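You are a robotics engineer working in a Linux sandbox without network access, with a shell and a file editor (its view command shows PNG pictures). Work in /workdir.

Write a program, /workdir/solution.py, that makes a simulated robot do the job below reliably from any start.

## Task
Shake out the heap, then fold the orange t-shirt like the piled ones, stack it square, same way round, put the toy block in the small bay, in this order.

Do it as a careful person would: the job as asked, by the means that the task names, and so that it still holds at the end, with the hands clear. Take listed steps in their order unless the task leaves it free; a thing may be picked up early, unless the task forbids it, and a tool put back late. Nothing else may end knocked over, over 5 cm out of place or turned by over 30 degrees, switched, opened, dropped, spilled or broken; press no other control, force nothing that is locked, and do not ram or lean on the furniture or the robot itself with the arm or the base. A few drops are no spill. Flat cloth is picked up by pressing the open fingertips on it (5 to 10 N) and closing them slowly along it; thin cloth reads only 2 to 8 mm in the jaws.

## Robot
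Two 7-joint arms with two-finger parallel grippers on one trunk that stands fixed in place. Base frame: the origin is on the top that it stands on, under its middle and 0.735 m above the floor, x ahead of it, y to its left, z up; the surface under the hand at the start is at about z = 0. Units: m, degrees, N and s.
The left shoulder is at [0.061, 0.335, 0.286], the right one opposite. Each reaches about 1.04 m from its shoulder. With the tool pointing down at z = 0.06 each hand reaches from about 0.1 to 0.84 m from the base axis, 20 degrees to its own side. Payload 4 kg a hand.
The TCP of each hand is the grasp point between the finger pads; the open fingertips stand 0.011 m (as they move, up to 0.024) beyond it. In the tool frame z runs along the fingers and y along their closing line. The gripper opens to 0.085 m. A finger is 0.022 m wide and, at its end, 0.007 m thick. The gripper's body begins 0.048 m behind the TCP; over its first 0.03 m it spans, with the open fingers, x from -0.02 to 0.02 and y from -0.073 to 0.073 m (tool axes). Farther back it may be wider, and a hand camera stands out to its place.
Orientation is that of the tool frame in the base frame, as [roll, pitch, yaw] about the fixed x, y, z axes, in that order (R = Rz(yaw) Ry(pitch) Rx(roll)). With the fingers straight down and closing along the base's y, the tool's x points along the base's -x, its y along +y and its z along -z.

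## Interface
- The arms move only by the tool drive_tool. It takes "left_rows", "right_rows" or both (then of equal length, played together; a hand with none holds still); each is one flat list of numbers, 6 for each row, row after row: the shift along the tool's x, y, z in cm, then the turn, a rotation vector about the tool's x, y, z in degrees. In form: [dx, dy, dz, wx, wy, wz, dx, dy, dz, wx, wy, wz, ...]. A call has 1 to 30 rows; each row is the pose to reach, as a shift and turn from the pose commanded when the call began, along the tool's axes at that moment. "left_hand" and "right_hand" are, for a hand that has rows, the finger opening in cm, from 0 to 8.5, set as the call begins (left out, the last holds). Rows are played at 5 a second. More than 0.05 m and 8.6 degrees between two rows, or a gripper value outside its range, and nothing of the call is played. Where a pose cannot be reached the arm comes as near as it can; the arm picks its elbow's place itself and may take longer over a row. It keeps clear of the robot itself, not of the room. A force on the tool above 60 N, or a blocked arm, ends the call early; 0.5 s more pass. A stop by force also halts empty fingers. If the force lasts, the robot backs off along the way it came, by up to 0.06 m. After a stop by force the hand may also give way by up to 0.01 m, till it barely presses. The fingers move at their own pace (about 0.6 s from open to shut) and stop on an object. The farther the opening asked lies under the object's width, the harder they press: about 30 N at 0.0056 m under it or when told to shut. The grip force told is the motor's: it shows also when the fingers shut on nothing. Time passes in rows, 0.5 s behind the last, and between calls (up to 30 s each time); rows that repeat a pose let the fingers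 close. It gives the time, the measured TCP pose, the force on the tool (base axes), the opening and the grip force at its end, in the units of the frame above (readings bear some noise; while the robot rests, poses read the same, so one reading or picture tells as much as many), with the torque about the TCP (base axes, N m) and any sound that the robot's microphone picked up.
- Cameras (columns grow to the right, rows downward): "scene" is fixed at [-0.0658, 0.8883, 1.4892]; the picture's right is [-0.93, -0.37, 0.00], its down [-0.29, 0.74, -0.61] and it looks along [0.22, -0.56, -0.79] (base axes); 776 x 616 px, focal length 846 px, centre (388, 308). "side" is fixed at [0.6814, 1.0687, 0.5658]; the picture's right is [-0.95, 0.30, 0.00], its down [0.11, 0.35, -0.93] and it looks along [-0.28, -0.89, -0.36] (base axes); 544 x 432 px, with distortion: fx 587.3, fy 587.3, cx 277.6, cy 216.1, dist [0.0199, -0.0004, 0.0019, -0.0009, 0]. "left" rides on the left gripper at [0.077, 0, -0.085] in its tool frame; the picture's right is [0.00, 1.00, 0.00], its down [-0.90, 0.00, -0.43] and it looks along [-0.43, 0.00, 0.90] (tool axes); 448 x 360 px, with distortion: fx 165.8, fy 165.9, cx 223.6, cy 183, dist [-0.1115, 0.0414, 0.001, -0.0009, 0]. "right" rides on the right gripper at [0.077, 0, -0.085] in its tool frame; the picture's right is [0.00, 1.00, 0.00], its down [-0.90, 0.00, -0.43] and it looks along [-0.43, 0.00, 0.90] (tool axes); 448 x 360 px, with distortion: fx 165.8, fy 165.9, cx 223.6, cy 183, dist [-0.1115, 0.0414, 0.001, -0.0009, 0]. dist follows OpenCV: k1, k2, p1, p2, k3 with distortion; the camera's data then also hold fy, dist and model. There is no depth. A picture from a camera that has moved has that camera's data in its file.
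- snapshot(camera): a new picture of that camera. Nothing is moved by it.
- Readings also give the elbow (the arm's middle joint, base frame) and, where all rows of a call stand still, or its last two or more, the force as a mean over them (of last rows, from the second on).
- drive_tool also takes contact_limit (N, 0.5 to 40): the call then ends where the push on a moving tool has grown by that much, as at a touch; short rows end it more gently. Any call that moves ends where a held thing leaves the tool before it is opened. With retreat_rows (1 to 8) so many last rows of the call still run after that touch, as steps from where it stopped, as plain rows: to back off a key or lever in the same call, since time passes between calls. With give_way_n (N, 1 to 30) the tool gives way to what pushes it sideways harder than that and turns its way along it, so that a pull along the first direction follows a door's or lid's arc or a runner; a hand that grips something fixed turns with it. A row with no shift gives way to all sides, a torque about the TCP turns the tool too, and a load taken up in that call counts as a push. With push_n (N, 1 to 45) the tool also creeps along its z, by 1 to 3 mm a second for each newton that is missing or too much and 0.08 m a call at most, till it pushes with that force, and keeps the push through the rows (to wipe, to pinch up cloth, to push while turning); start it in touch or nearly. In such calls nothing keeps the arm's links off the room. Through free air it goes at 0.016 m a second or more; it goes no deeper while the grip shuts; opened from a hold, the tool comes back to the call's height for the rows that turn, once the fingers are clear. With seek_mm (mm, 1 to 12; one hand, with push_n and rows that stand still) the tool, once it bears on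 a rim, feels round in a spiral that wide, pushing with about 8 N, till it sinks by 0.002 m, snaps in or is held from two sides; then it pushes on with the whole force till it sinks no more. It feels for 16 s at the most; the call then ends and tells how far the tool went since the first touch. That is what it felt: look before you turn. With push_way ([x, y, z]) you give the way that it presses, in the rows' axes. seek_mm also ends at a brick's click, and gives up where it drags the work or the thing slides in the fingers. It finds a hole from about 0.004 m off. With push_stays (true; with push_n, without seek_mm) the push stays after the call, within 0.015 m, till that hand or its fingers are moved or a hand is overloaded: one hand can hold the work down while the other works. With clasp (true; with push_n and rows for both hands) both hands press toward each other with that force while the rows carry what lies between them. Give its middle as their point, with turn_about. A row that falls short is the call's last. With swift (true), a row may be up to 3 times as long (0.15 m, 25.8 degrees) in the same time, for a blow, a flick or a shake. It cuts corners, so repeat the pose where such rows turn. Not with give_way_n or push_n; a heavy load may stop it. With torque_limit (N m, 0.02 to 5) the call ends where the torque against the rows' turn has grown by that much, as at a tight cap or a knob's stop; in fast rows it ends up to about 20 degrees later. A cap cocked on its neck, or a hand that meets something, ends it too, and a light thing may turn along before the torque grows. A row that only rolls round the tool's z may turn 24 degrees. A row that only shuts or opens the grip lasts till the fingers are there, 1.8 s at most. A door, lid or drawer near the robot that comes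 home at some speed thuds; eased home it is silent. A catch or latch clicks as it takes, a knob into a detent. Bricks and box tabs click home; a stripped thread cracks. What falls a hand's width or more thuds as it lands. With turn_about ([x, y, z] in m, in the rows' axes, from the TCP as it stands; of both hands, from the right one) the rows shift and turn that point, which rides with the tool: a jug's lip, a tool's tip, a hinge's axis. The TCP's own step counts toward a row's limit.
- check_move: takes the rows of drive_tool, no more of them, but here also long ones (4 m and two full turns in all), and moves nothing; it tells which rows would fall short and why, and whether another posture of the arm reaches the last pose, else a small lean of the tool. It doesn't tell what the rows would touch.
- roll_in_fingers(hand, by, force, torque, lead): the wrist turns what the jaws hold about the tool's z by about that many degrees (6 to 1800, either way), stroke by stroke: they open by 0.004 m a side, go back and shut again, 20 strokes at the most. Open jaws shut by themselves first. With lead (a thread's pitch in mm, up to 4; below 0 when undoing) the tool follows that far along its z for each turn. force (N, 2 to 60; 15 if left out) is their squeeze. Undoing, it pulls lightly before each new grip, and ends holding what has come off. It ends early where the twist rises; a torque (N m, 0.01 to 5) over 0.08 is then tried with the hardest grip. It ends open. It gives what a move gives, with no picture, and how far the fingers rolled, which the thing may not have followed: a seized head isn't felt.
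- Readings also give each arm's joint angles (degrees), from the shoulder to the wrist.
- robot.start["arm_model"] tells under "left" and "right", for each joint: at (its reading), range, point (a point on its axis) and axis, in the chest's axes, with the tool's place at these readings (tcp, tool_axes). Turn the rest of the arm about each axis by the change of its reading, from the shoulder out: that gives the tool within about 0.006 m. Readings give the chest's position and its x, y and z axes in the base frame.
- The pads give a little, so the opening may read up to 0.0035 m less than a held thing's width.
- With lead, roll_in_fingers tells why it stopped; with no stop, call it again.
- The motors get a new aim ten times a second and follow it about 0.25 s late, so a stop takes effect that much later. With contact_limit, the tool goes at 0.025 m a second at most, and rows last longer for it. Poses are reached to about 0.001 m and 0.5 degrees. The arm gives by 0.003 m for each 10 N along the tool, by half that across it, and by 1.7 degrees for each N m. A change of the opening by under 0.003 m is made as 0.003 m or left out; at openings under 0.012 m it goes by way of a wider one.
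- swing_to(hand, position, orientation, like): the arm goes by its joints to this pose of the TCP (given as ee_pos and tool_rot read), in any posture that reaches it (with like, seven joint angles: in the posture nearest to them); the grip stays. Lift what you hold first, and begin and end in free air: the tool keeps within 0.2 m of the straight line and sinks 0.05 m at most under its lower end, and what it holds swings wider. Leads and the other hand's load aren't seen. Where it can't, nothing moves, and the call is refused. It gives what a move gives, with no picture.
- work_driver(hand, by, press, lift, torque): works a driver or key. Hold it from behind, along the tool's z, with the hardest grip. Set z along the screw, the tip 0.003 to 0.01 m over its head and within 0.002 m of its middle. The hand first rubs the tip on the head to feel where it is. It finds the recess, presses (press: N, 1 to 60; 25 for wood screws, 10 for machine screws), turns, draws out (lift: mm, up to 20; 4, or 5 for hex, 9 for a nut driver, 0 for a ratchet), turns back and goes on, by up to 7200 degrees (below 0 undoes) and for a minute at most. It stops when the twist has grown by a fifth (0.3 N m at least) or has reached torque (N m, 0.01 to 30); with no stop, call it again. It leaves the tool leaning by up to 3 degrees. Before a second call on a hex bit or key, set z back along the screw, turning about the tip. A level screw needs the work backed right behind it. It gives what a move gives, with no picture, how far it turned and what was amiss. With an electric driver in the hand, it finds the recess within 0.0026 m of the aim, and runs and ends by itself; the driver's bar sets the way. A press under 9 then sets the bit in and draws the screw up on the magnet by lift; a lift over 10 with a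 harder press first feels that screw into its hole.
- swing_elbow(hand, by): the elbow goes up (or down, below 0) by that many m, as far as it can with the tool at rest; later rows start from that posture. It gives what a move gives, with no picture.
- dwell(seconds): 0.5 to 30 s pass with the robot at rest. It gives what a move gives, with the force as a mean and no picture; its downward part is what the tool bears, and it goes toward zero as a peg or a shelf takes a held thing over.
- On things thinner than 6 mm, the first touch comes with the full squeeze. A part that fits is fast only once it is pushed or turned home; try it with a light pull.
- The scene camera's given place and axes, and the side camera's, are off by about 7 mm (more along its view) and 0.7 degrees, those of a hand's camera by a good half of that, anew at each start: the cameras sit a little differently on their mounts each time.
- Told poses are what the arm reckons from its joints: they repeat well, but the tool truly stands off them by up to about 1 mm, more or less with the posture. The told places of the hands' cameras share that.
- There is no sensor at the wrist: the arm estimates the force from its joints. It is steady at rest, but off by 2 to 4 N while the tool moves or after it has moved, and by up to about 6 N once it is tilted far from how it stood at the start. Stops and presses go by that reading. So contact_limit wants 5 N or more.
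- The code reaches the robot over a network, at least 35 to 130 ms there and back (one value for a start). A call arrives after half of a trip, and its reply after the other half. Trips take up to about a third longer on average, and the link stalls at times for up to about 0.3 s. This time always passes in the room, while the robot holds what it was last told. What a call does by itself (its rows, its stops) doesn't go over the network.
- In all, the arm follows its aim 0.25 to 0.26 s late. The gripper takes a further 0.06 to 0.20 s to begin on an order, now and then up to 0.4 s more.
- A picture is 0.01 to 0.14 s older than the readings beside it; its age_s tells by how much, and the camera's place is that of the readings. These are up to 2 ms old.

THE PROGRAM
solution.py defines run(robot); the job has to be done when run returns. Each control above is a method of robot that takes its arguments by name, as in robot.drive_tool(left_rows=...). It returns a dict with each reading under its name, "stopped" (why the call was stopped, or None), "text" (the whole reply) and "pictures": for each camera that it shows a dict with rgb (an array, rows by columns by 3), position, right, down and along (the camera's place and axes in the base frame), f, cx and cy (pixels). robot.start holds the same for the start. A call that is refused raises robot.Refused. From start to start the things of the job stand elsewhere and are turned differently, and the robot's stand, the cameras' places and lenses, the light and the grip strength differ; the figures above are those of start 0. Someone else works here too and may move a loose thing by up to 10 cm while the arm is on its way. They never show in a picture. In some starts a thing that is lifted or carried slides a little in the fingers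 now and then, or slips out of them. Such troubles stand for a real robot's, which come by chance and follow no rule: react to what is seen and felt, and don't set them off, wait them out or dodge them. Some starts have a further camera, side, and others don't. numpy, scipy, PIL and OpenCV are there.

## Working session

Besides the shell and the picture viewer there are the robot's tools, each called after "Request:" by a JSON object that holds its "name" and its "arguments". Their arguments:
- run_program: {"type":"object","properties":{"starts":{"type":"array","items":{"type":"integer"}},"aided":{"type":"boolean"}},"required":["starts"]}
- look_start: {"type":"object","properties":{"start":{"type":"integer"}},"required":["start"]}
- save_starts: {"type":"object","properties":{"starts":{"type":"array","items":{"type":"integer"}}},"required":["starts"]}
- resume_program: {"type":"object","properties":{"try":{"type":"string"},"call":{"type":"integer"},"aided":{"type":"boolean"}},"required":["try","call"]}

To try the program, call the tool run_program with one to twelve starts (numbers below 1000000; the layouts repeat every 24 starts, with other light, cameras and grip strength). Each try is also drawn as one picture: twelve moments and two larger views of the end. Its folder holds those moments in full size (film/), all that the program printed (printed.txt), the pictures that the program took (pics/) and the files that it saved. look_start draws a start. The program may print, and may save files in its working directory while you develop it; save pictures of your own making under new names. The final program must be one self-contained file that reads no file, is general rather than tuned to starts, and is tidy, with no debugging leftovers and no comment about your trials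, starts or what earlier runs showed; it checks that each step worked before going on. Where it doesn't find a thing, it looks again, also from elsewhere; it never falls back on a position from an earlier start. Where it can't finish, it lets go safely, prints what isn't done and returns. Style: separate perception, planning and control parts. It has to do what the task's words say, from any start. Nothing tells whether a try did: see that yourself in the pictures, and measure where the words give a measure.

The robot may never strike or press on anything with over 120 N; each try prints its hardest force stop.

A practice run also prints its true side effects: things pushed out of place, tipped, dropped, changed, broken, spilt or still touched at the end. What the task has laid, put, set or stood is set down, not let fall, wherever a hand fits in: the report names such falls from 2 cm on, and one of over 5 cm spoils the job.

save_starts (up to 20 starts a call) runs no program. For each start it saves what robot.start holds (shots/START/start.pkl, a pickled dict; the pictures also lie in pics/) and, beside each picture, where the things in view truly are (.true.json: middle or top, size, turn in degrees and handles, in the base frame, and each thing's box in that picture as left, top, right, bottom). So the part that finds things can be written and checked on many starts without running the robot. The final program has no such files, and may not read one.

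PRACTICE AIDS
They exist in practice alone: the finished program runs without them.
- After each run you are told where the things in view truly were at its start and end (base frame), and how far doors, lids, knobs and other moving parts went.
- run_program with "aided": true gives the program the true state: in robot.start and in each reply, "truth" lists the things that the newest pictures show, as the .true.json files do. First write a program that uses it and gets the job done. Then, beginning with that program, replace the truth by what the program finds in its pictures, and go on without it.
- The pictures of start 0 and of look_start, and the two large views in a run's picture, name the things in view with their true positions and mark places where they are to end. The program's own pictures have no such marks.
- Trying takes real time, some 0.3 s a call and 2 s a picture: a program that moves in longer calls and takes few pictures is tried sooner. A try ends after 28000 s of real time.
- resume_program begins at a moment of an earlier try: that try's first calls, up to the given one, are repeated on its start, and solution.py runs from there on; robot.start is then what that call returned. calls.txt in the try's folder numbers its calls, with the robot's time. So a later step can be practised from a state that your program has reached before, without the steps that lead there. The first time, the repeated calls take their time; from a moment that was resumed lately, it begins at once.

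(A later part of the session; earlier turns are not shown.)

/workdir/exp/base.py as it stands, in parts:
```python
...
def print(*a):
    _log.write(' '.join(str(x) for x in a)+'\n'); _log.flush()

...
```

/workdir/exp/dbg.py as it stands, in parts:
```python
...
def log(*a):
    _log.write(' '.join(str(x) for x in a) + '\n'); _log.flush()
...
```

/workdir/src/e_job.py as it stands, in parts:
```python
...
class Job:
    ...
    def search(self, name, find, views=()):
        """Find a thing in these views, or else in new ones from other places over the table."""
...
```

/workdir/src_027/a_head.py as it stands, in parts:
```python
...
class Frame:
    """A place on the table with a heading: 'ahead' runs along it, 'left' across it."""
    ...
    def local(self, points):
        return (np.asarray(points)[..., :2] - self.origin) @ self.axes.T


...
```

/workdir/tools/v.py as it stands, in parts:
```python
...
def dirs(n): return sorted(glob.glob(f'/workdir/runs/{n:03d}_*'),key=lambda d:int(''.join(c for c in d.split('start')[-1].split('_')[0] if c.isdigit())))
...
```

View /workdir/runs/028_start4155/film.png

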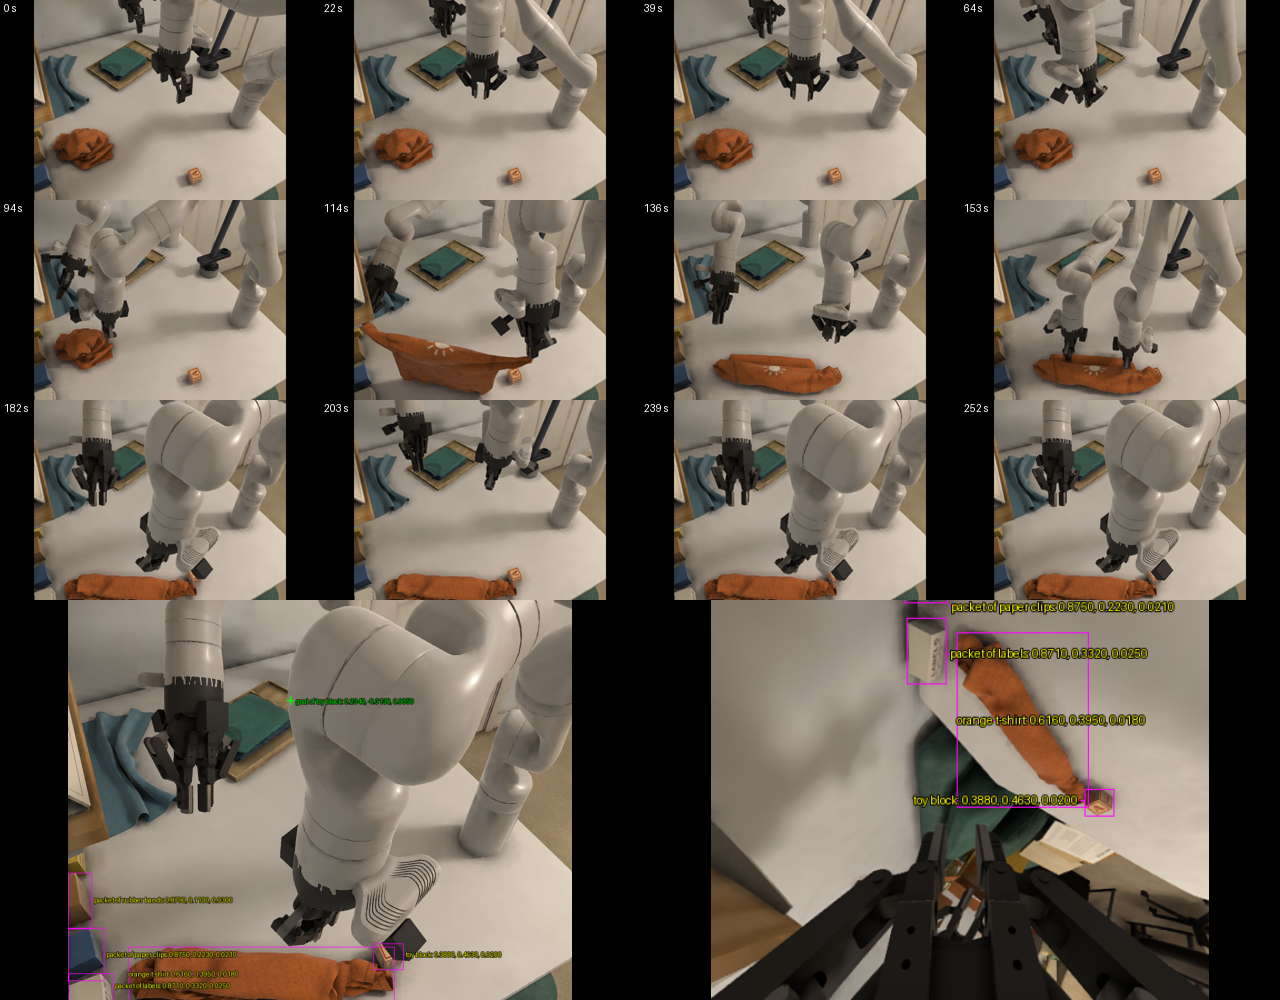

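```bash
cd /workdir && awk 'NR>=190 && NR<=276' runs/028_start4155/log.txt | sed -n '2,4p;36,62p' | cut -c1-600; grep -h "= survey" runs/02[3-8]_start*/log.txt | sed -E 's/.*wall (\[[^]]*\] \S+).*laid (\[[^]]*\] \S+).*/\1 \2/' | sort | awk '{print}' | head -80 | paste - - 
```

```text
     l 54:2,-9 20:14,-6 -13:8,-10 -47:10,-11 -47:10,-11 -47:10,-11 -47:10,-11 -47:10,-11 -47:10,-11 -47:10,-11* -47:10,-11 -36:10,-5 -25:10,0 -14:9,6 -3:-1,12 -3:0,22 -3:-10,23 -3:-10,23 -3:-7,27 -3:-7,27 -3:-7,27 -3:-7,27 -3:-8,17 -3:-8,17 -3:2,16 -3:2,16 -3:2,16 -3:0,14 -3:-1,12 -3:-3,9 -3:-5,7 -3:-17,5 -3:-20,1 -3:-20,1 -3:-20,1 -3:-30,2 -3:-20,1
     r -63:21,12 -36:35,17 -9:38,13 18:38,13 18:28,9 18:28,9 18:28,9 18:28,9 18:28,9 18:28,9* 18:28,9 4:27,8 -9:24,7 -23:21,6 -38:23,14 -38:23,14 -38:31,7 -38:31,7 -38:48,13 -38:48,13 -38:48,13 -38:48,13 -38:54,21 -38:68,23 -38:59,43 -38:43,55 -38:43,55 -38:35,45 -38:21,27 -38:13,17 -38:11,14 -38:9,12 -38:6,8 -38:6,8 -38:6,8 -38:6,8 -38:6,8
     elbows_up True 
   #51 drive_tool 10 {'swift': True} t 113.7 real 151 None
      l [0.4227, 0.5263, 0.3294] [-1.1, -4.7, 0.0] w 0.0032 10.9 [ 7  9 29 96 11 68 21]
      r [0.7647, 0.2369, 0.3167] [2.7, -1.3, -1.3] w 0.0024 25.2 [  45   54   28   60   73  -31 -176]
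      off [ 0.2  0.9 -0. ] [ 0.5 -0.4 -0.3]
   #52 drive_tool 7 {} t 115.0 real 35 None
      l [0.4071, 0.5056, 0.3023] [0.3, 0.2, 0.5] w 0.0032 10.7 [  8   8  28 102  11  65  18]
      r [0.7577, 0.2295, 0.3066] [3.3, -0.4, -0.8] w 0.0024 24.6 [  34   52    4   62   88  -20 -174]
      ! ['right hand out of reach, approached as far as the arm can: row 1 (row 1: joint 7 at its end (1 is at the shoulder); short by 0.02 m and 4.0 degrees)']
      off [0. 0. 0.] [0. 0. 0.] BALK 1 7
   #53 drive_tool 7 {} t 115.8 real 15 None
      l [0.3988, 0.4949, 0.289] [0.2, -1.4, -1.2] w 0.0032 10.5 [  9   7  28 105  12  64  16]
      r [0.7564, 0.2271, 0.3049] [2.8, 0.0, -1.3] w 0.0024 25.1 [  35   51    5   62   89  -20 -175]
      ! ['right hand out of reach, approached as far as the arm can: row 1 (row 1: joint 7 at its end (1 is at the shoulder); short by 0.025 m and 5.0 degrees)']
      off [0. 0. 0.] [0. 0. 0.] BALK 1 7
   #54 drive_tool 7 {} t 116.7 real 17 None
      l [0.395, 0.4904, 0.2821] [0.1, -1.2, 0.3] w 0.0032 10.5 [ 10   7  27 106  11  63  16]
      r [0.7463, 0.2168, 0.2922] [2.1, -0.1, 0.4] w 0.0024 24.5 [  38   50   12   65   86  -23 -174]
      ! ['right hand out of reach, approached as far as the arm can: row 1 (row 1: joint 7 at its end (1 is at the shoulder); short by 0.008 m and 3.0 degrees)']
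      off [0. 0. 0.] [0. 0. 0.] BALK 1 7
   #55 drive_tool 7 {} t 117.6 real 14 None
      l [0.3935, 0.4878, 0.279] [0.0, -1.2, 0.6] w 0.0032 10.6 [ 10   7  27 107  11  63  16]
      r [0.7463, 0.216, 0.2914] [2.7, -0.5, -0.6] w 0.0024 24.8 [  36   50    8   65   90  -21 -176]
      ! ['right hand out of reach, approached as far as the arm can: row 1 (row 1: joint 7 at its end (1 is at the shoulder); short by 0.016 m and 4.0 degrees)']
      off [0. 0. 0.] [0. 0. 0.] BALK 1 7
   #56 drive_tool 7 {} t 118.4 real 20 None
      l [0.3923, 0.4868, 0.277] [0.2, -2.0, 1.1] w 0.0032 10.7 [ 10   7  27 107  11  63  15]
      r [0.7414, 0.2099, 0.2857] [3.1, -0.9, -0.6] w 0.0024 24.9 [  34   49    4   66   92  -20 -176]
[ 0.821 -0.243] -0.3 [0.55  0.003] 36.0	[ 0.822 -0.211] -1.2 [0.57  0.023] 36.0
[ 0.823 -0.207] 0.2 [0.55  0.078] 36.0	[ 0.823 -0.237] 0.5 [0.57  0.123] 36.0
[ 0.825 -0.161] 0.2 [0.556 0.201] 42.0	[ 0.825 -0.195] -0.2 [0.556 0.201] 42.0
[ 0.826 -0.167] -0.2 [0.556 0.201] 42.0	[ 0.828 -0.19 ] -0.4 [0.57  0.183] 36.0
[ 0.834 -0.185] 0.5 [0.57  0.148] 36.0	[ 0.869 -0.002] 0.6 [ 0.57  -0.043] -36.0
[ 0.869 -0.018] -0.2 [0.612 0.185] 24.0	[ 0.869 -0.108] -0.3 [0.612 0.205] 24.0
[ 0.87  -0.134] -0.5 [0.622 0.225] 30.0	[ 0.87  -0.136] -0.5 [0.622 0.225] 30.0
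[ 0.87 -0.11] -0.8 [0.612 0.205] 24.0	[ 0.87 -0.12] -0.6 [0.59  0.203] 36.0
[ 0.872 -0.016] -0.5 [0.612 0.185] 24.0	[ 0.872 -0.176] -0.5 [0.57  0.103] 36.0
[ 0.872 -0.22 ] -0.0 [0.61  0.138] 36.0	[ 0.873 -0.015] -1.2 [0.632 0.205] 24.0
[ 0.873 -0.043] -1.0 [0.596 0.221] 42.0	[ 0.874 -0.027] -1.3 [0.65  0.343] 36.0
[ 0.874 -0.054] 1.5 [ 0.582 -0.025] -30.0	[ 0.874 -0.078] -0.6 [0.622 0.225] 30.0
[ 0.874 -0.125] 0.1 [0.612 0.205] 24.0	[ 0.874 -0.148] 0.2 [0.612 0.205] 24.0
[ 0.876 -0.003] 0.8 [0.64  0.055] -18.0	[ 0.876 -0.053] -0.3 [0.59  0.223] 36.0
[ 0.876 -0.086] -1.5 [0.622 0.225] 30.0	[ 0.876 -0.131] -0.7 [0.622 0.225] 30.0
[ 0.876 -0.131] 0.3 [0.59  0.243] 36.0	[ 0.876 -0.143] 0.4 [0.59  0.243] 36.0
[ 0.877 -0.011] -0.4 [0.616 0.341] 42.0	[ 0.877 -0.045] 0.3 [0.612 0.185] 24.0
[ 0.877 -0.061] 0.7 [ 0.602 -0.04 ] -30.0	[ 0.877 -0.104] -0.4 [0.59  0.243] 36.0
[ 0.877 -0.123] 0.1 [0.64  0.145] 18.0	[ 0.877 -0.134] -0.1 [0.64  0.145] 18.0
[ 0.878 -0.006] -1.1 [0.622 0.23 ] 30.0	[ 0.878 -0.116] 0.2 [0.59  0.243] 36.0
[ 0.88  -0.088] 0.7 [0.59  0.243] 36.0	[ 0.882 -0.211] 0.8 [0.59  0.123] 36.0
[ 0.882 -0.217] 0.2 [0.59  0.123] 36.0	[0.688 0.198] 44.2 [0.501 0.231] 48.0
[0.7   0.184] 44.6 [0.501 0.231] 48.0	[0.703 0.186] 44.3 [0.496 0.181] 42.0
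[0.708 0.175] 45.1 [0.501 0.231] 48.0	[0.726 0.157] 45.5 [0.483 0.27 ] 54.0
[0.726 0.161] 45.5 [0.483 0.27 ] 54.0	[0.729 0.163] 45.1 [0.501 0.231] 48.0
[0.823 0.141] 1.3 [0.59  0.443] 36.0	[0.827 0.092] 0.0 [0.59  0.418] 36.0
[0.828 0.17 ] 0.6 [0.57  0.423] 36.0	[0.829 0.161] -0.9 [0.59  0.443] 36.0
[0.87  0.014] -2.2 [0.612 0.285] 24.0	[0.872 0.051] -2.4 [0.57  0.403] 36.0
[0.872 0.09 ] -0.0 [0.57  0.403] 36.0	[0.874 0.027] 0.9 [0.563 0.37 ] 54.0
[0.874 0.032] -0.5 [0.596 0.241] 42.0	[0.874 0.058] 0.4 [0.57  0.403] 36.0
[0.875 0.013] 0.3 [0.632 0.205] 24.0	[0.875 0.07 ] -0.2 [0.629 0.262] 6.0
[0.875 0.077] -0.1 [0.581 0.416] 48.0	[0.875 0.115] -1.0 [0.581 0.391] 48.0
[0.876 0.054] 0.3 [0.572 0.115] -24.0	[0.876 0.07 ] 0.7 [0.545 0.427] 60.0
[0.877 0.039] 0.7 [0.57  0.403] 36.0	[0.877 0.067] -0.3 [0.581 0.416] 48.0
[0.88  0.046] -1.2 [0.621 0.356] 48.0	[0.88  0.126] 0.1 [0.572 0.115] -24.0
[0.881 0.079] 2.0 [0.581 0.391] 48.0	
```

```bash
cd /workdir && python - <<'EOF'
import glob,re
for f in sorted(glob.glob('runs/02[3-8]_start*/log.txt')):
    tag=''; out={}; 
    txt=open(f).read()
    for l in txt.split('\n'):
        m=re.match(r'(\w+) strain',l)
        if m: tag=m[1]
        if 'BALK' in l: out[tag+':BALK']=out.get(tag+':BALK',0)+1
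        if 'leant' in l: out[tag+':LEANT']=1
        if l.startswith('     ?'):
            for kind in ('flip','shelf','az','far','side','fixed','back','pole','near'):
                v=[float(x) for x in re.findall(r'\.'+kind+r' (\S+)',l)]
                if v and max(v)>0.011: out[tag+':'+kind]=max(v)
        if 'elbows_up True' in l and tag in ('flap','side','half'): out[tag+':stops']=out.get(tag+':stops',0)+1
    laid=re.search(r'laid (\[.*?\] \S+)',txt); n=int(f.split('start')[1].split('/')[0])
    if out: print(f[5:8],n,n%24,laid and laid[1],' '.join('%s=%s'%kv for kv in out.items()))
EOF
```

```text
023 2599 7 [0.483 0.27 ] 54.0 heap:shelf=0.015 heap:back=0.016 flap:az=0.012 side:stops=10
023 2639 23 [0.59  0.418] 36.0 side:BALK=1 side:stops=4
023 2652 12 [0.596 0.221] 42.0 half:az=0.014
023 2680 16 [0.629 0.262] 6.0 half:near=0.014
023 2696 8 [0.57  0.183] 36.0 half:az=0.014
023 2734 22 [0.61  0.138] 36.0 half:az=0.012
023 2786 2 [0.57  0.123] 36.0 half:az=0.015
023 2817 9 [0.596 0.241] 42.0 half:az=0.013
023 2849 17 [0.55  0.078] 36.0 half:near=0.016 stack:az=0.013
024 2887 7 [0.501 0.231] 48.0 side:near=0.014 block:fixed=0.016
024 2911 7 [0.501 0.231] 48.0 block:fixed=0.015
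024 2935 7 [0.496 0.181] 42.0 heap:flip=0.02 heap:shelf=0.017 flap:fixed=0.014 side:fixed=0.012 s5:az=0.013 block:fixed=0.019
024 2975 23 [0.59  0.443] 36.0 stack:near=0.018
024 3089 17 [0.55  0.003] 36.0 flap:stops=4
025 3352 16 [0.57  0.403] 36.0 sv:BALK=11
025 3448 16 [0.572 0.115] -24.0 heap:far=0.014
027 3943 7 [0.501 0.231] 48.0 heap:shelf=0.013
028 4039 7 [0.483 0.27 ] 54.0 heap:shelf=0.012 heap:back=0.014 side:fixed=0.012 stack:az=0.015 stack:LEANT=1 stack:fixed=0.029
028 4120 16 [0.581 0.416] 48.0 flap:far=0.018
028 4155 3 [0.621 0.356] 48.0 sv:BALK=11 heap:flip=0.015 heap:BALK=9 heap:fixed=0.022 close:far=0.042 close:BALK=2
028 4180 4 [0.612 0.285] 24.0 flap:stops=4 close:fixed=0.012 side:fixed=0.04 half:flip=0.021
028 4205 5 [0.59  0.243] 36.0 side:fixed=0.013
```

```bash
cd /workdir && sed -n '128,158p' runs/028_start4180/log.txt | cut -c1-260; grep -n "^= is_spread\|fixed 0.0[2-9]" runs/028_start4180/log.txt | cut -c1-260; python -m tools.overlay 028 | tail -16
```

```text
      r [0.4829, 0.1122, 0.2099] [0.3, 0.1, 1.6] w 0.0276 0.0 [  37   46  -17   56    9   77 -115]
      off [-0.7 -0.2 -0.3] [ 0.9  0.  -0.8]
   #32 drive_tool 8 {'left_hand': 2.8, 'right_hand': 2.8} t 69.3 real 6 None
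      l [0.3669, 0.3095, 0.1426] [0.4, -1.1, 1.1] w 0.0283 0.0 [-28  19 -36 124  13  42  16]
      r [0.4805, 0.1174, 0.1418] [0.8, 0.4, 0.3] w 0.0276 0.0 [  39   50  -15   61   11   69 -116]
      off [ 0.3 -0.   0.1] [ 0.6 -0.5 -0.8]
   #33 drive_tool 8 {'left_hand': 2.8, 'right_hand': 2.8} t 71.5 real 24 None
      l [0.3603, 0.3081, 0.0301] [1.7, -0.7, 1.9] w 0.0283 0.1 [-13  34 -22 133  40  19  18]
      r [0.4788, 0.1214, 0.03] [0.3, -0.3, 1.4] w 0.0276 0.0 [  41   58  -13   66   14   57 -118]
      off [-0.8  0.2  0.1] [ 0.3 -0.   0. ]
   #34 drive_tool 1 {'left_hand': 0, 'right_hand': 0} t 77.0 real 100 None
      l [0.3608, 0.3076, 0.0307] [0.0, 0.1, 1.2] w 0.0 0.7 [-13  34 -23 133  40  20  18]
      r [0.4787, 0.1214, 0.0302] [0.3, -0.2, 1.7] w 0.0019 40.0 [  41   58  -13   66   14   57 -118]
      off [-0.3 -0.3  0.7] [ 0.2 -0.   0.2]
   #35 drive_tool 1 {'left_hand': 2.8} t 78.3 real 38 None
      l [0.3611, 0.3077, 0.038] [0.8, -2.4, 0.2] w 0.0281 0.0 [-14  33 -24 132  39  21  19]
      r [0.4787, 0.1214, 0.0302] [0.3, -0.2, 1.7] w 0.0019 40.0 [  41   58  -13   66   14   57 -118]
      off [ 0.  -0.2  0. ] [ 0.2 -0.   0.2]
   #36 drive_tool 1 {'left_hand': 2.8} t 79.1 real 23 None
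      l [0.3605, 0.3077, 0.0289] [1.4, -1.8, 1.5] w 0.0281 0.2 [-13  34 -22 133  40  19  18]
      r [0.4787, 0.1214, 0.0302] [0.3, -0.2, 1.8] w 0.0019 39.8 [  41   58  -13   66   14   57 -118]
      off [-0.6 -0.2  0.4] [ 0.2 -0.   0.2]
   #37 drive_tool 1 {'left_hand': 0} t 84.6 real 134 None
      l [0.3605, 0.3082, 0.029] [1.0, -3.5, 1.1] w 0.0017 0.2 [-13  34 -22 133  40  19  18]
      r [0.4786, 0.1214, 0.0302] [0.2, -0.3, 1.7] w 0.0019 39.9 [  41   58  -13   66   14   57 -118]
      off [-0.6  0.3  0.5] [ 0.1 -0.   0.2]
   #38 drive_tool 6 {} t 87.3 real 28 None
      l [0.2497, 0.2346, 0.0934] [1.4, -2.0, -0.1] w 0.0 32.2 [ 12  25 -35 135  32  43  -9]
      r [0.3572, 0.0444, 0.0983] [0.2, -0.3, -0.3] w 0.0019 40.0 [  31   36  -22  103    7   37 -116]
      off [-0.2  0.4  0.3] [1.  0.4 0.4]
SETBACK spread what was held has slipped out of the fingers
55:= is_spread False [0.786 0.218] 11.4 w 0.175 len 0.136 twist -16 False True [-0.112  0.093 -0.05  -0.128] cpu 0.1
115:= is_spread False [0.597 0.292] 27.4 w 0.316 len 0.280 twist -2 True False [-0.282  0.248 -0.267 -0.209] cpu 0.1
212:= is_spread False [0.597 0.291] 27.4 w 0.316 len 0.326 twist 4 True True [-0.238  0.231 -0.271 -0.205] cpu 0.1
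306:= is_spread False [0.546 0.304] 25.1 w 0.312 len 0.263 twist -0 True False [-0.25   0.222 -0.25  -0.225] cpu 0.1
393:= is_spread True [0.499 0.294] 27.8 w 0.312 len 0.387 twist 3 True True [-0.289  0.213 -0.313 -0.225] cpu 0.2
398:     ? 6:l.fixed 0.030 | 7:l.fixed 0.040 | 8:l.fixed 0.040 | 9*:l.fixed 0.040 | 10:l.fixed 0.026
028 4079/23  213  176  240  192  218  169   24    8    2    9   15   11    6   13    9    1   74   -2
028 4082/ 2  204  173  224  191  203  172   16    7    4   13   14   10    9   12    2    4   77   -1
028 4120/16  224  209  238  218  215  201   11    3    4    6   15    7    9   10    8   -2   82   -3
028 4145/17  211  182  225  188  202  176    5    6    6    7   10   10   10   10    0    3   82    0
028 4180/ 4  205  193  226  206  200  189   15    5    6   11   16    9    9   11   -3   -7   80   -1
028 4205/ 5  214  193  230  207  206  188   14    3    2   11   18    6    6   13    4   -7   77    0
028 4236/12  208  177  217  194  199  172    7    7    2   10   11   11    7   11   -6   -2   79   -1
028 4256/ 8  211  192  222  202  203  184   11    3    2    6   15    7    7   10    0   -1   83    0
028 4292/20  213  190  224  206  204  186   10    1    2   15   13    6    7   14   -0   -6   78   -0
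028 4317/21  212  203  222  212  204  196   10    3    1    6   14    8    5    9   -1   -8   84   -1
             fit  fit  min  min  pct  pct outF outL outB outR pF   pL   pB   pR  offA offL fill turn
mean        211  189  227  202  205  183   12    5    3    9   14    8    8   11    1   -2   80   -1
sd            5   11    7   10    6   10    5    2    2    3    2    2    2    2    4    4    3    1
```

```bash
cd /workdir && cat > tools/widths.py <<'EOF'
"""python -m tools.widths RUN..: true corner spans at strip / halved / stacked stage"""
from tools.s import *
import re,ast
S=mod(); R=[]
for run in sys.argv[1:]:
  for d in dirs(int(run)):
    n=d.split('start')[-1]; t=None; row={}
    for l in open(d+'/log.txt'):
        m=re.match(r'  truth (\[.*?\]) (\[\[.*?\]\]) (\[.*?\]) (\S+) (\S+) (.*)',l)
        if m: t=[np.array(ast.literal_eval(x)) for x in m.groups()]
        m=re.match(r'= (is_halved|is_stacked) (\w+) \[(.*?)\] (\S+) (\S+) x (\S+) all (\[.*?\]) widths (\[.*?\])',l)
        if m and t:
            F=S.Frame(np.array(m[3].split(),float),float(m[4])); c=F.local(t[5])*1000; c=c[np.argsort(c[:,0])]
            w=np.array(m[8][1:-1].split(),float)*1000
            row[m[1]+m[2]]=np.r_[abs(c[0,1]-c[1,1]),abs(c[2,1]-c[3,1]),w[:2].mean(),w[4:].mean(),1000*float(m[7][1:-1].split()[1])]
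    if len(row)>=3:
        r=np.r_[row['is_halvedFalse'],row['is_halvedTrue'],row['is_stackedTrue' if 'is_stackedTrue' in row else 'is_stackedFalse']]; R.append(r)
        print(n,'k%d'%(int(n)//24%12),' | '.join(' '.join('%4.0f'%x for x in r[k:k+5]) for k in (0,5,10)))
print('strip: true shoulder,hem; seen shoulder,hem; all | halved: true fold,collar; seen fold,collar; all | stacked')
r=np.mean(R,0); print('mean   ',' | '.join(' '.join('%4.0f'%x for x in r[k:k+5]) for k in (0,5,10)))
EOF
python -m tools.widths 028; python -m tools.widths 024 | tail -1; cat tools/place.py | head -30; python - <<'EOF'
import glob,re,numpy as np
rows=[]
for f in sorted(glob.glob('/workdir/runs/02[3-8]_start*/log.txt')):
    L=open(f).read().split('\n'); tag=''
    for i,l in enumerate(L):
        m=re.match(r'(\w+) strain',l)
        if m: tag=m[1]
        m=re.search(r'drive_tool 1 \{(.*?)\}',l)
        if m and re.search(r"_hand': 0(,|$)",m[1]):
            for k,h in enumerate(('left','right')):
                if h in m[1]:
                    w,F=map(float,re.search(r'w (\S+) (\S+)',L[i+1+k]).groups()); rows.append((tag,w,F))
for tag in sorted({r[0] for r in rows}):
    a=np.array([r[1:] for r in rows if r[0]==tag]); ok=a[a[:,0]>=0.0014]
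    print(tag,len(a),'firm',len(ok),'lowest forces',[(round(w*1000,1),F) for w,F in ok[np.argsort(ok[:,1])][:8]])
EOF
```

```text
4079 k1  125  155  139  152  160 |  163  130  167  140  172 |  160  166  171  174  194
4082 k2  128  153  153  157  160 |  166  155  165  158  172 |  159  187  162  188  195
4120 k3  151  175  175  182  190 |  188  149  190  165  194 |  183  229  200  214  220
4145 k4  127  180  152  174  177 |  180  163  174  158  179 |  171  189  177  187  197
4180 k6  120  170  140  162  165 |  175  171  174  158  178 |  166  194  179  199  212
4205 k7  119  177  152  171  175 |  173  155  170  167  179 |  169  201  177  194  209
4236 k8  134  157  150  164  171 |  165  135  164  152  172 |  163  181  167  188  195
4256 k9  161  151  166  164  173 |  174  164  174  164  176 |  168  190  182  196  202
4292 k10  143  180  154  174  177 |  165  148  178  161  183 |  161  197  178  204  207
4317 k11  157  181  167  174  176 |  178  166  186  164  190 |  175  207  194  213  214
strip: true shoulder,hem; seen shoulder,hem; all | halved: true fold,collar; seen fold,collar; all | stacked
mean     137  168  155  167  172 |  173  154  174  159  180 |  168  194  179  196  204
mean     119  163  142  153  171 |  166  141  170  146  179 |  161  179  170  181  198
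"""python -m tools.place [layouts]: the chosen work place in the rooms really seen, with and without the block"""
from tools.s import *
import pickle
S=mod(('a_head','b_see','c_plan')); R=pickle.load(open('/workdir/out/rooms.pkl','rb'))
def setup(k,block=True):
    r=R[k]; room=S.Room(S.Frame(*r['wall']),r['right']); pile,tray,blk=(S.Box(*r[n]) for n in ('pile','tray','block'))
    room.widen(pile.origin,0.16); room.widen(tray.corners(),0.045); room.note('pile',pile,S.PILE_TOP); room.note('tray',tray,S.TRAY_RIM)
    if block: room.note('block',blk,S.BLOCK_SIZE)
    taken=r['bare']==0
    for b in [tray,S.Box((0,0),0,0.14,0.18)]+[S.Box(S.SHOULDER[h],0,0.1,0.1) for h in S.HANDS]+[blk]*block: taken=taken|b.contains(S.TABLE_GRID.points)
    return room,cv2.distanceTransform((~taken).astype(np.uint8),cv2.DIST_L2,5)*S.TABLE_GRID.cell,pile,blk
if __name__=='__main__':
  ims=[];lab=[]; G=S.choose_work_place.__globals__; real=G['key_cost']
  for k in (map(int,sys.argv[1:]) if sys.argv[1:] else sorted(R)):
    row=[k]
    for block in (True,):
        room,cl,pile,blk=setup(k,block); got=[]
        G['key_cost']=lambda room,ch:(got.append((real(room,ch),ch[0][0].ways['left'].place)),got[-1][0])[1]
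        t=time.time(); laid=S.choose_work_place(room,cl); n=6
        first=S.hang_and_lay(laid,dict(left=0,right=0))[0].ways['left'].place; i=next(i for i in range(0,len(got),n) if np.allclose(got[i][1],first))
        body=np.array([(a,b) for a in np.arange(-.46,.01,.02) for b in np.arange(-.25,.26,.02) if abs(b)<(.16 if a>-.22 or a<-.4 else .25)])
        row+=['|',laid.origin.round(2),round(laid.heading),np.rint([g[0] for g in got[i:i+n]]).astype(int),'clear %d'%(1000*cl[S.TABLE_GRID.index(laid.origin+body@laid.axes)].min())]
        if block: im=cv2.cvtColor(np.clip(cl*4000,0,200).astype(np.uint8),cv2.COLOR_GRAY2BGR)
        P=laid.origin+np.array([(0,.157),(-.29,.157),(-.35,.24),(-.466,.055),(-.466,-.055),(-.35,-.24),(-.29,-.157),(0,-.157)])@laid.axes
        cv2.polylines(im,[np.c_[S.TABLE_GRID.index(P)[::-1]].astype(np.int32)],True,(0,0,255) if block else (0,200,0),1)
    print(*row,'%.0fs'%(time.time()-t),flush=True); ims.append(np.ascontiguousarray(im[::-1,::-1][20:,40:420])); lab.append(str(k))
  cv2.imwrite('out/a.png',mont(ims,5,1.0,lab))
again 16 firm 16 lowest forces [(np.float64(4.4), np.float64(14.6)), (np.float64(3.6), np.float64(42.4)), (np.float64(3.6), np.float64(42.5)), (np.float64(3.6), np.float64(42.5)), (np.float64(4.4), np.float64(42.6)), (np.float64(4.1), np.float64(42.7)), (np.float64(3.2), np.float64(42.7)), (np.float64(3.2), np.float64(42.7))]
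block 31 firm 31 lowest forces [(np.float64(40.5), np.float64(19.9)), (np.float64(39.9), np.float64(20.4)), (np.float64(40.0), np.float64(20.5)), (np.float64(39.9), np.float64(20.5)), (np.float64(40.0), np.float64(21.3)), (np.float64(40.1), np.float64(22.8)), (np.float64(40.1), np.float64(23.2)), (np.float64(39.9), np.float64(23.2))]
close 14 firm 14 lowest forces [(np.float64(5.3), np.float64(5.1)), (np.float64(4.4), np.float64(13.0)), (np.float64(6.0), np.float64(17.8)), (np.float64(3.6), np.float64(24.7)), (np.float64(3.2), np.float64(25.1)), (np.float64(4.8), np.float64(26.6)), (np.float64(2.9), np.float64(39.2)), (np.float64(4.8), np.float64(39.8))]
flap 164 firm 142 lowest forces [(np.float64(1.7), np.float64(0.2)), (np.float64(1.5), np.float64(2.3)), (np.float64(2.0), np.float64(3.5)), (np.float64(3.6), np.float64(3.7)), (np.float64(2.3), np.float64(3.7)), (np.float64(2.4), np.float64(4.3)), (np.float64(2.1), np.float64(5.7)), (np.float64(2.7), np.float64(5.8))]
half 64 firm 64 lowest forces [(np.float64(8.0), np.float64(3.6)), (np.float64(7.6), np.float64(3.8)), (np.float64(4.0), np.float64(4.9)), (np.float64(8.1), np.float64(4.9)), (np.float64(7.5), np.float64(5.0)), (np.float64(6.5), np.float64(5.1)), (np.float64(7.5), np.float64(6.9)), (np.float64(7.6), np.float64(7.4))]
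heap 142 firm 142 lowest forces [(np.float64(3.2), np.float64(3.0)), (np.float64(2.8), np.float64(4.4)), (np.float64(3.2), np.float64(4.5)), (np.float64(2.7), np.float64(4.6)), (np.float64(3.8), np.float64(5.2)), (np.float64(2.7), np.float64(5.3)), (np.float64(2.4), np.float64(5.3)), (np.float64(3.2), np.float64(5.3))]
side 130 firm 130 lowest forces [(np.float64(2.4), np.float64(19.2)), (np.float64(2.9), np.float64(19.3)), (np.float64(2.4), np.float64(19.6)), (np.float64(2.7), np.float64(19.7)), (np.float64(2.7), np.float64(19.7)), (np.float64(2.4), np.float64(19.8)), (np.float64(2.7), np.float64(20.0)), (np.float64(2.7), np.float64(20.2))]
stack 68 firm 68 lowest forces [(np.float64(3.2), np.float64(6.1)), (np.float64(8.2), np.float64(16.4)), (np.float64(7.7), np.float64(19.9)), (np.float64(6.7), np.float64(19.9)), (np.float64(7.9), np.float64(20.1)), (np.float64(8.0), np.float64(20.2)), (np.float64(7.1), np.float64(20.2)), (np.float64(7.6), np.float64(20.6))]
```

```bash
cd /workdir && nproc && (python -m tools.place > /tmp/place_before.txt 2>&1; cp out/a.png out/place_before.png) && cat /tmp/place_before.txt
```

```text
2
0 | [0.59 0.16] 36 [15  2  6  1  1  1] clear 43 13s
1 | [ 0.62 -0.03] -30 [14  3  7  1  6  1] clear 16 13s
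2 | [0.57 0.17] 36 [23  2  9  1  1  1] clear 44 13s
3 | [0.58 0.37] 54 [42  0 27  1  5  1] clear 8 13s
4 | [0.59 0.3 ] 36 [16  3 15  1 25  7] clear 17 13s
5 | [0.62 0.22] 30 [16  2 10  1  2  2] clear 34 14s
6 | [0.58 0.14] 42 [14  1  7  1  1  1] clear 28 13s
7 | [0.48 0.27] 54 [107   2  38   6  68   9] clear 0 12s
8 | [0.56 0.2 ] 42 [25  1 10  1  1  1] clear 36 11s
9 | [0.61 0.19] 24 [13  2 11  1  2  2] clear 50 13s
10 | [0.58 0.34] 30 [11  7 22  3 56  7] clear 0 14s
11 | [0.61 0.19] 24 [12  2 11  1  2  2] clear 44 12s
12 | [0.59 0.2 ] 36 [15  2  9  1  2  1] clear 20 12s
13 | [0.63 0.08] 36 [20  1  4  1  1  2] clear 28 12s
14 | [0.61 0.19] 24 [22  2 13  1  2  4] clear 11 14s
15 | [0.62 0.23] 30 [17  2  9  1  2  2] clear 55 14s
16 | [0.58 0.39] 48 [27  2 26  2 59  5] clear 0 14s
17 | [0.57 0.03] 36 [18  3  7  1  1  1] clear 32 14s
18 | [0.6  0.24] 42 [21  1  9  1  1  1] clear 16 15s
19 | [0.57 0.16] 36 [22  2  9  1  1  1] clear 40 14s
20 | [0.59 0.09] 36 [12  2  6  1  1  1] clear 52 14s
21 | [ 0.62 -0.07] -30 [15  2  7  4  1  1] clear 39 15s
22 | [0.62 0.14] 30 [15  2  8  1  1  1] clear 56 14s
23 | [0.59 0.44] 36 [31  6 31  3 77 13] clear 20 14s
```

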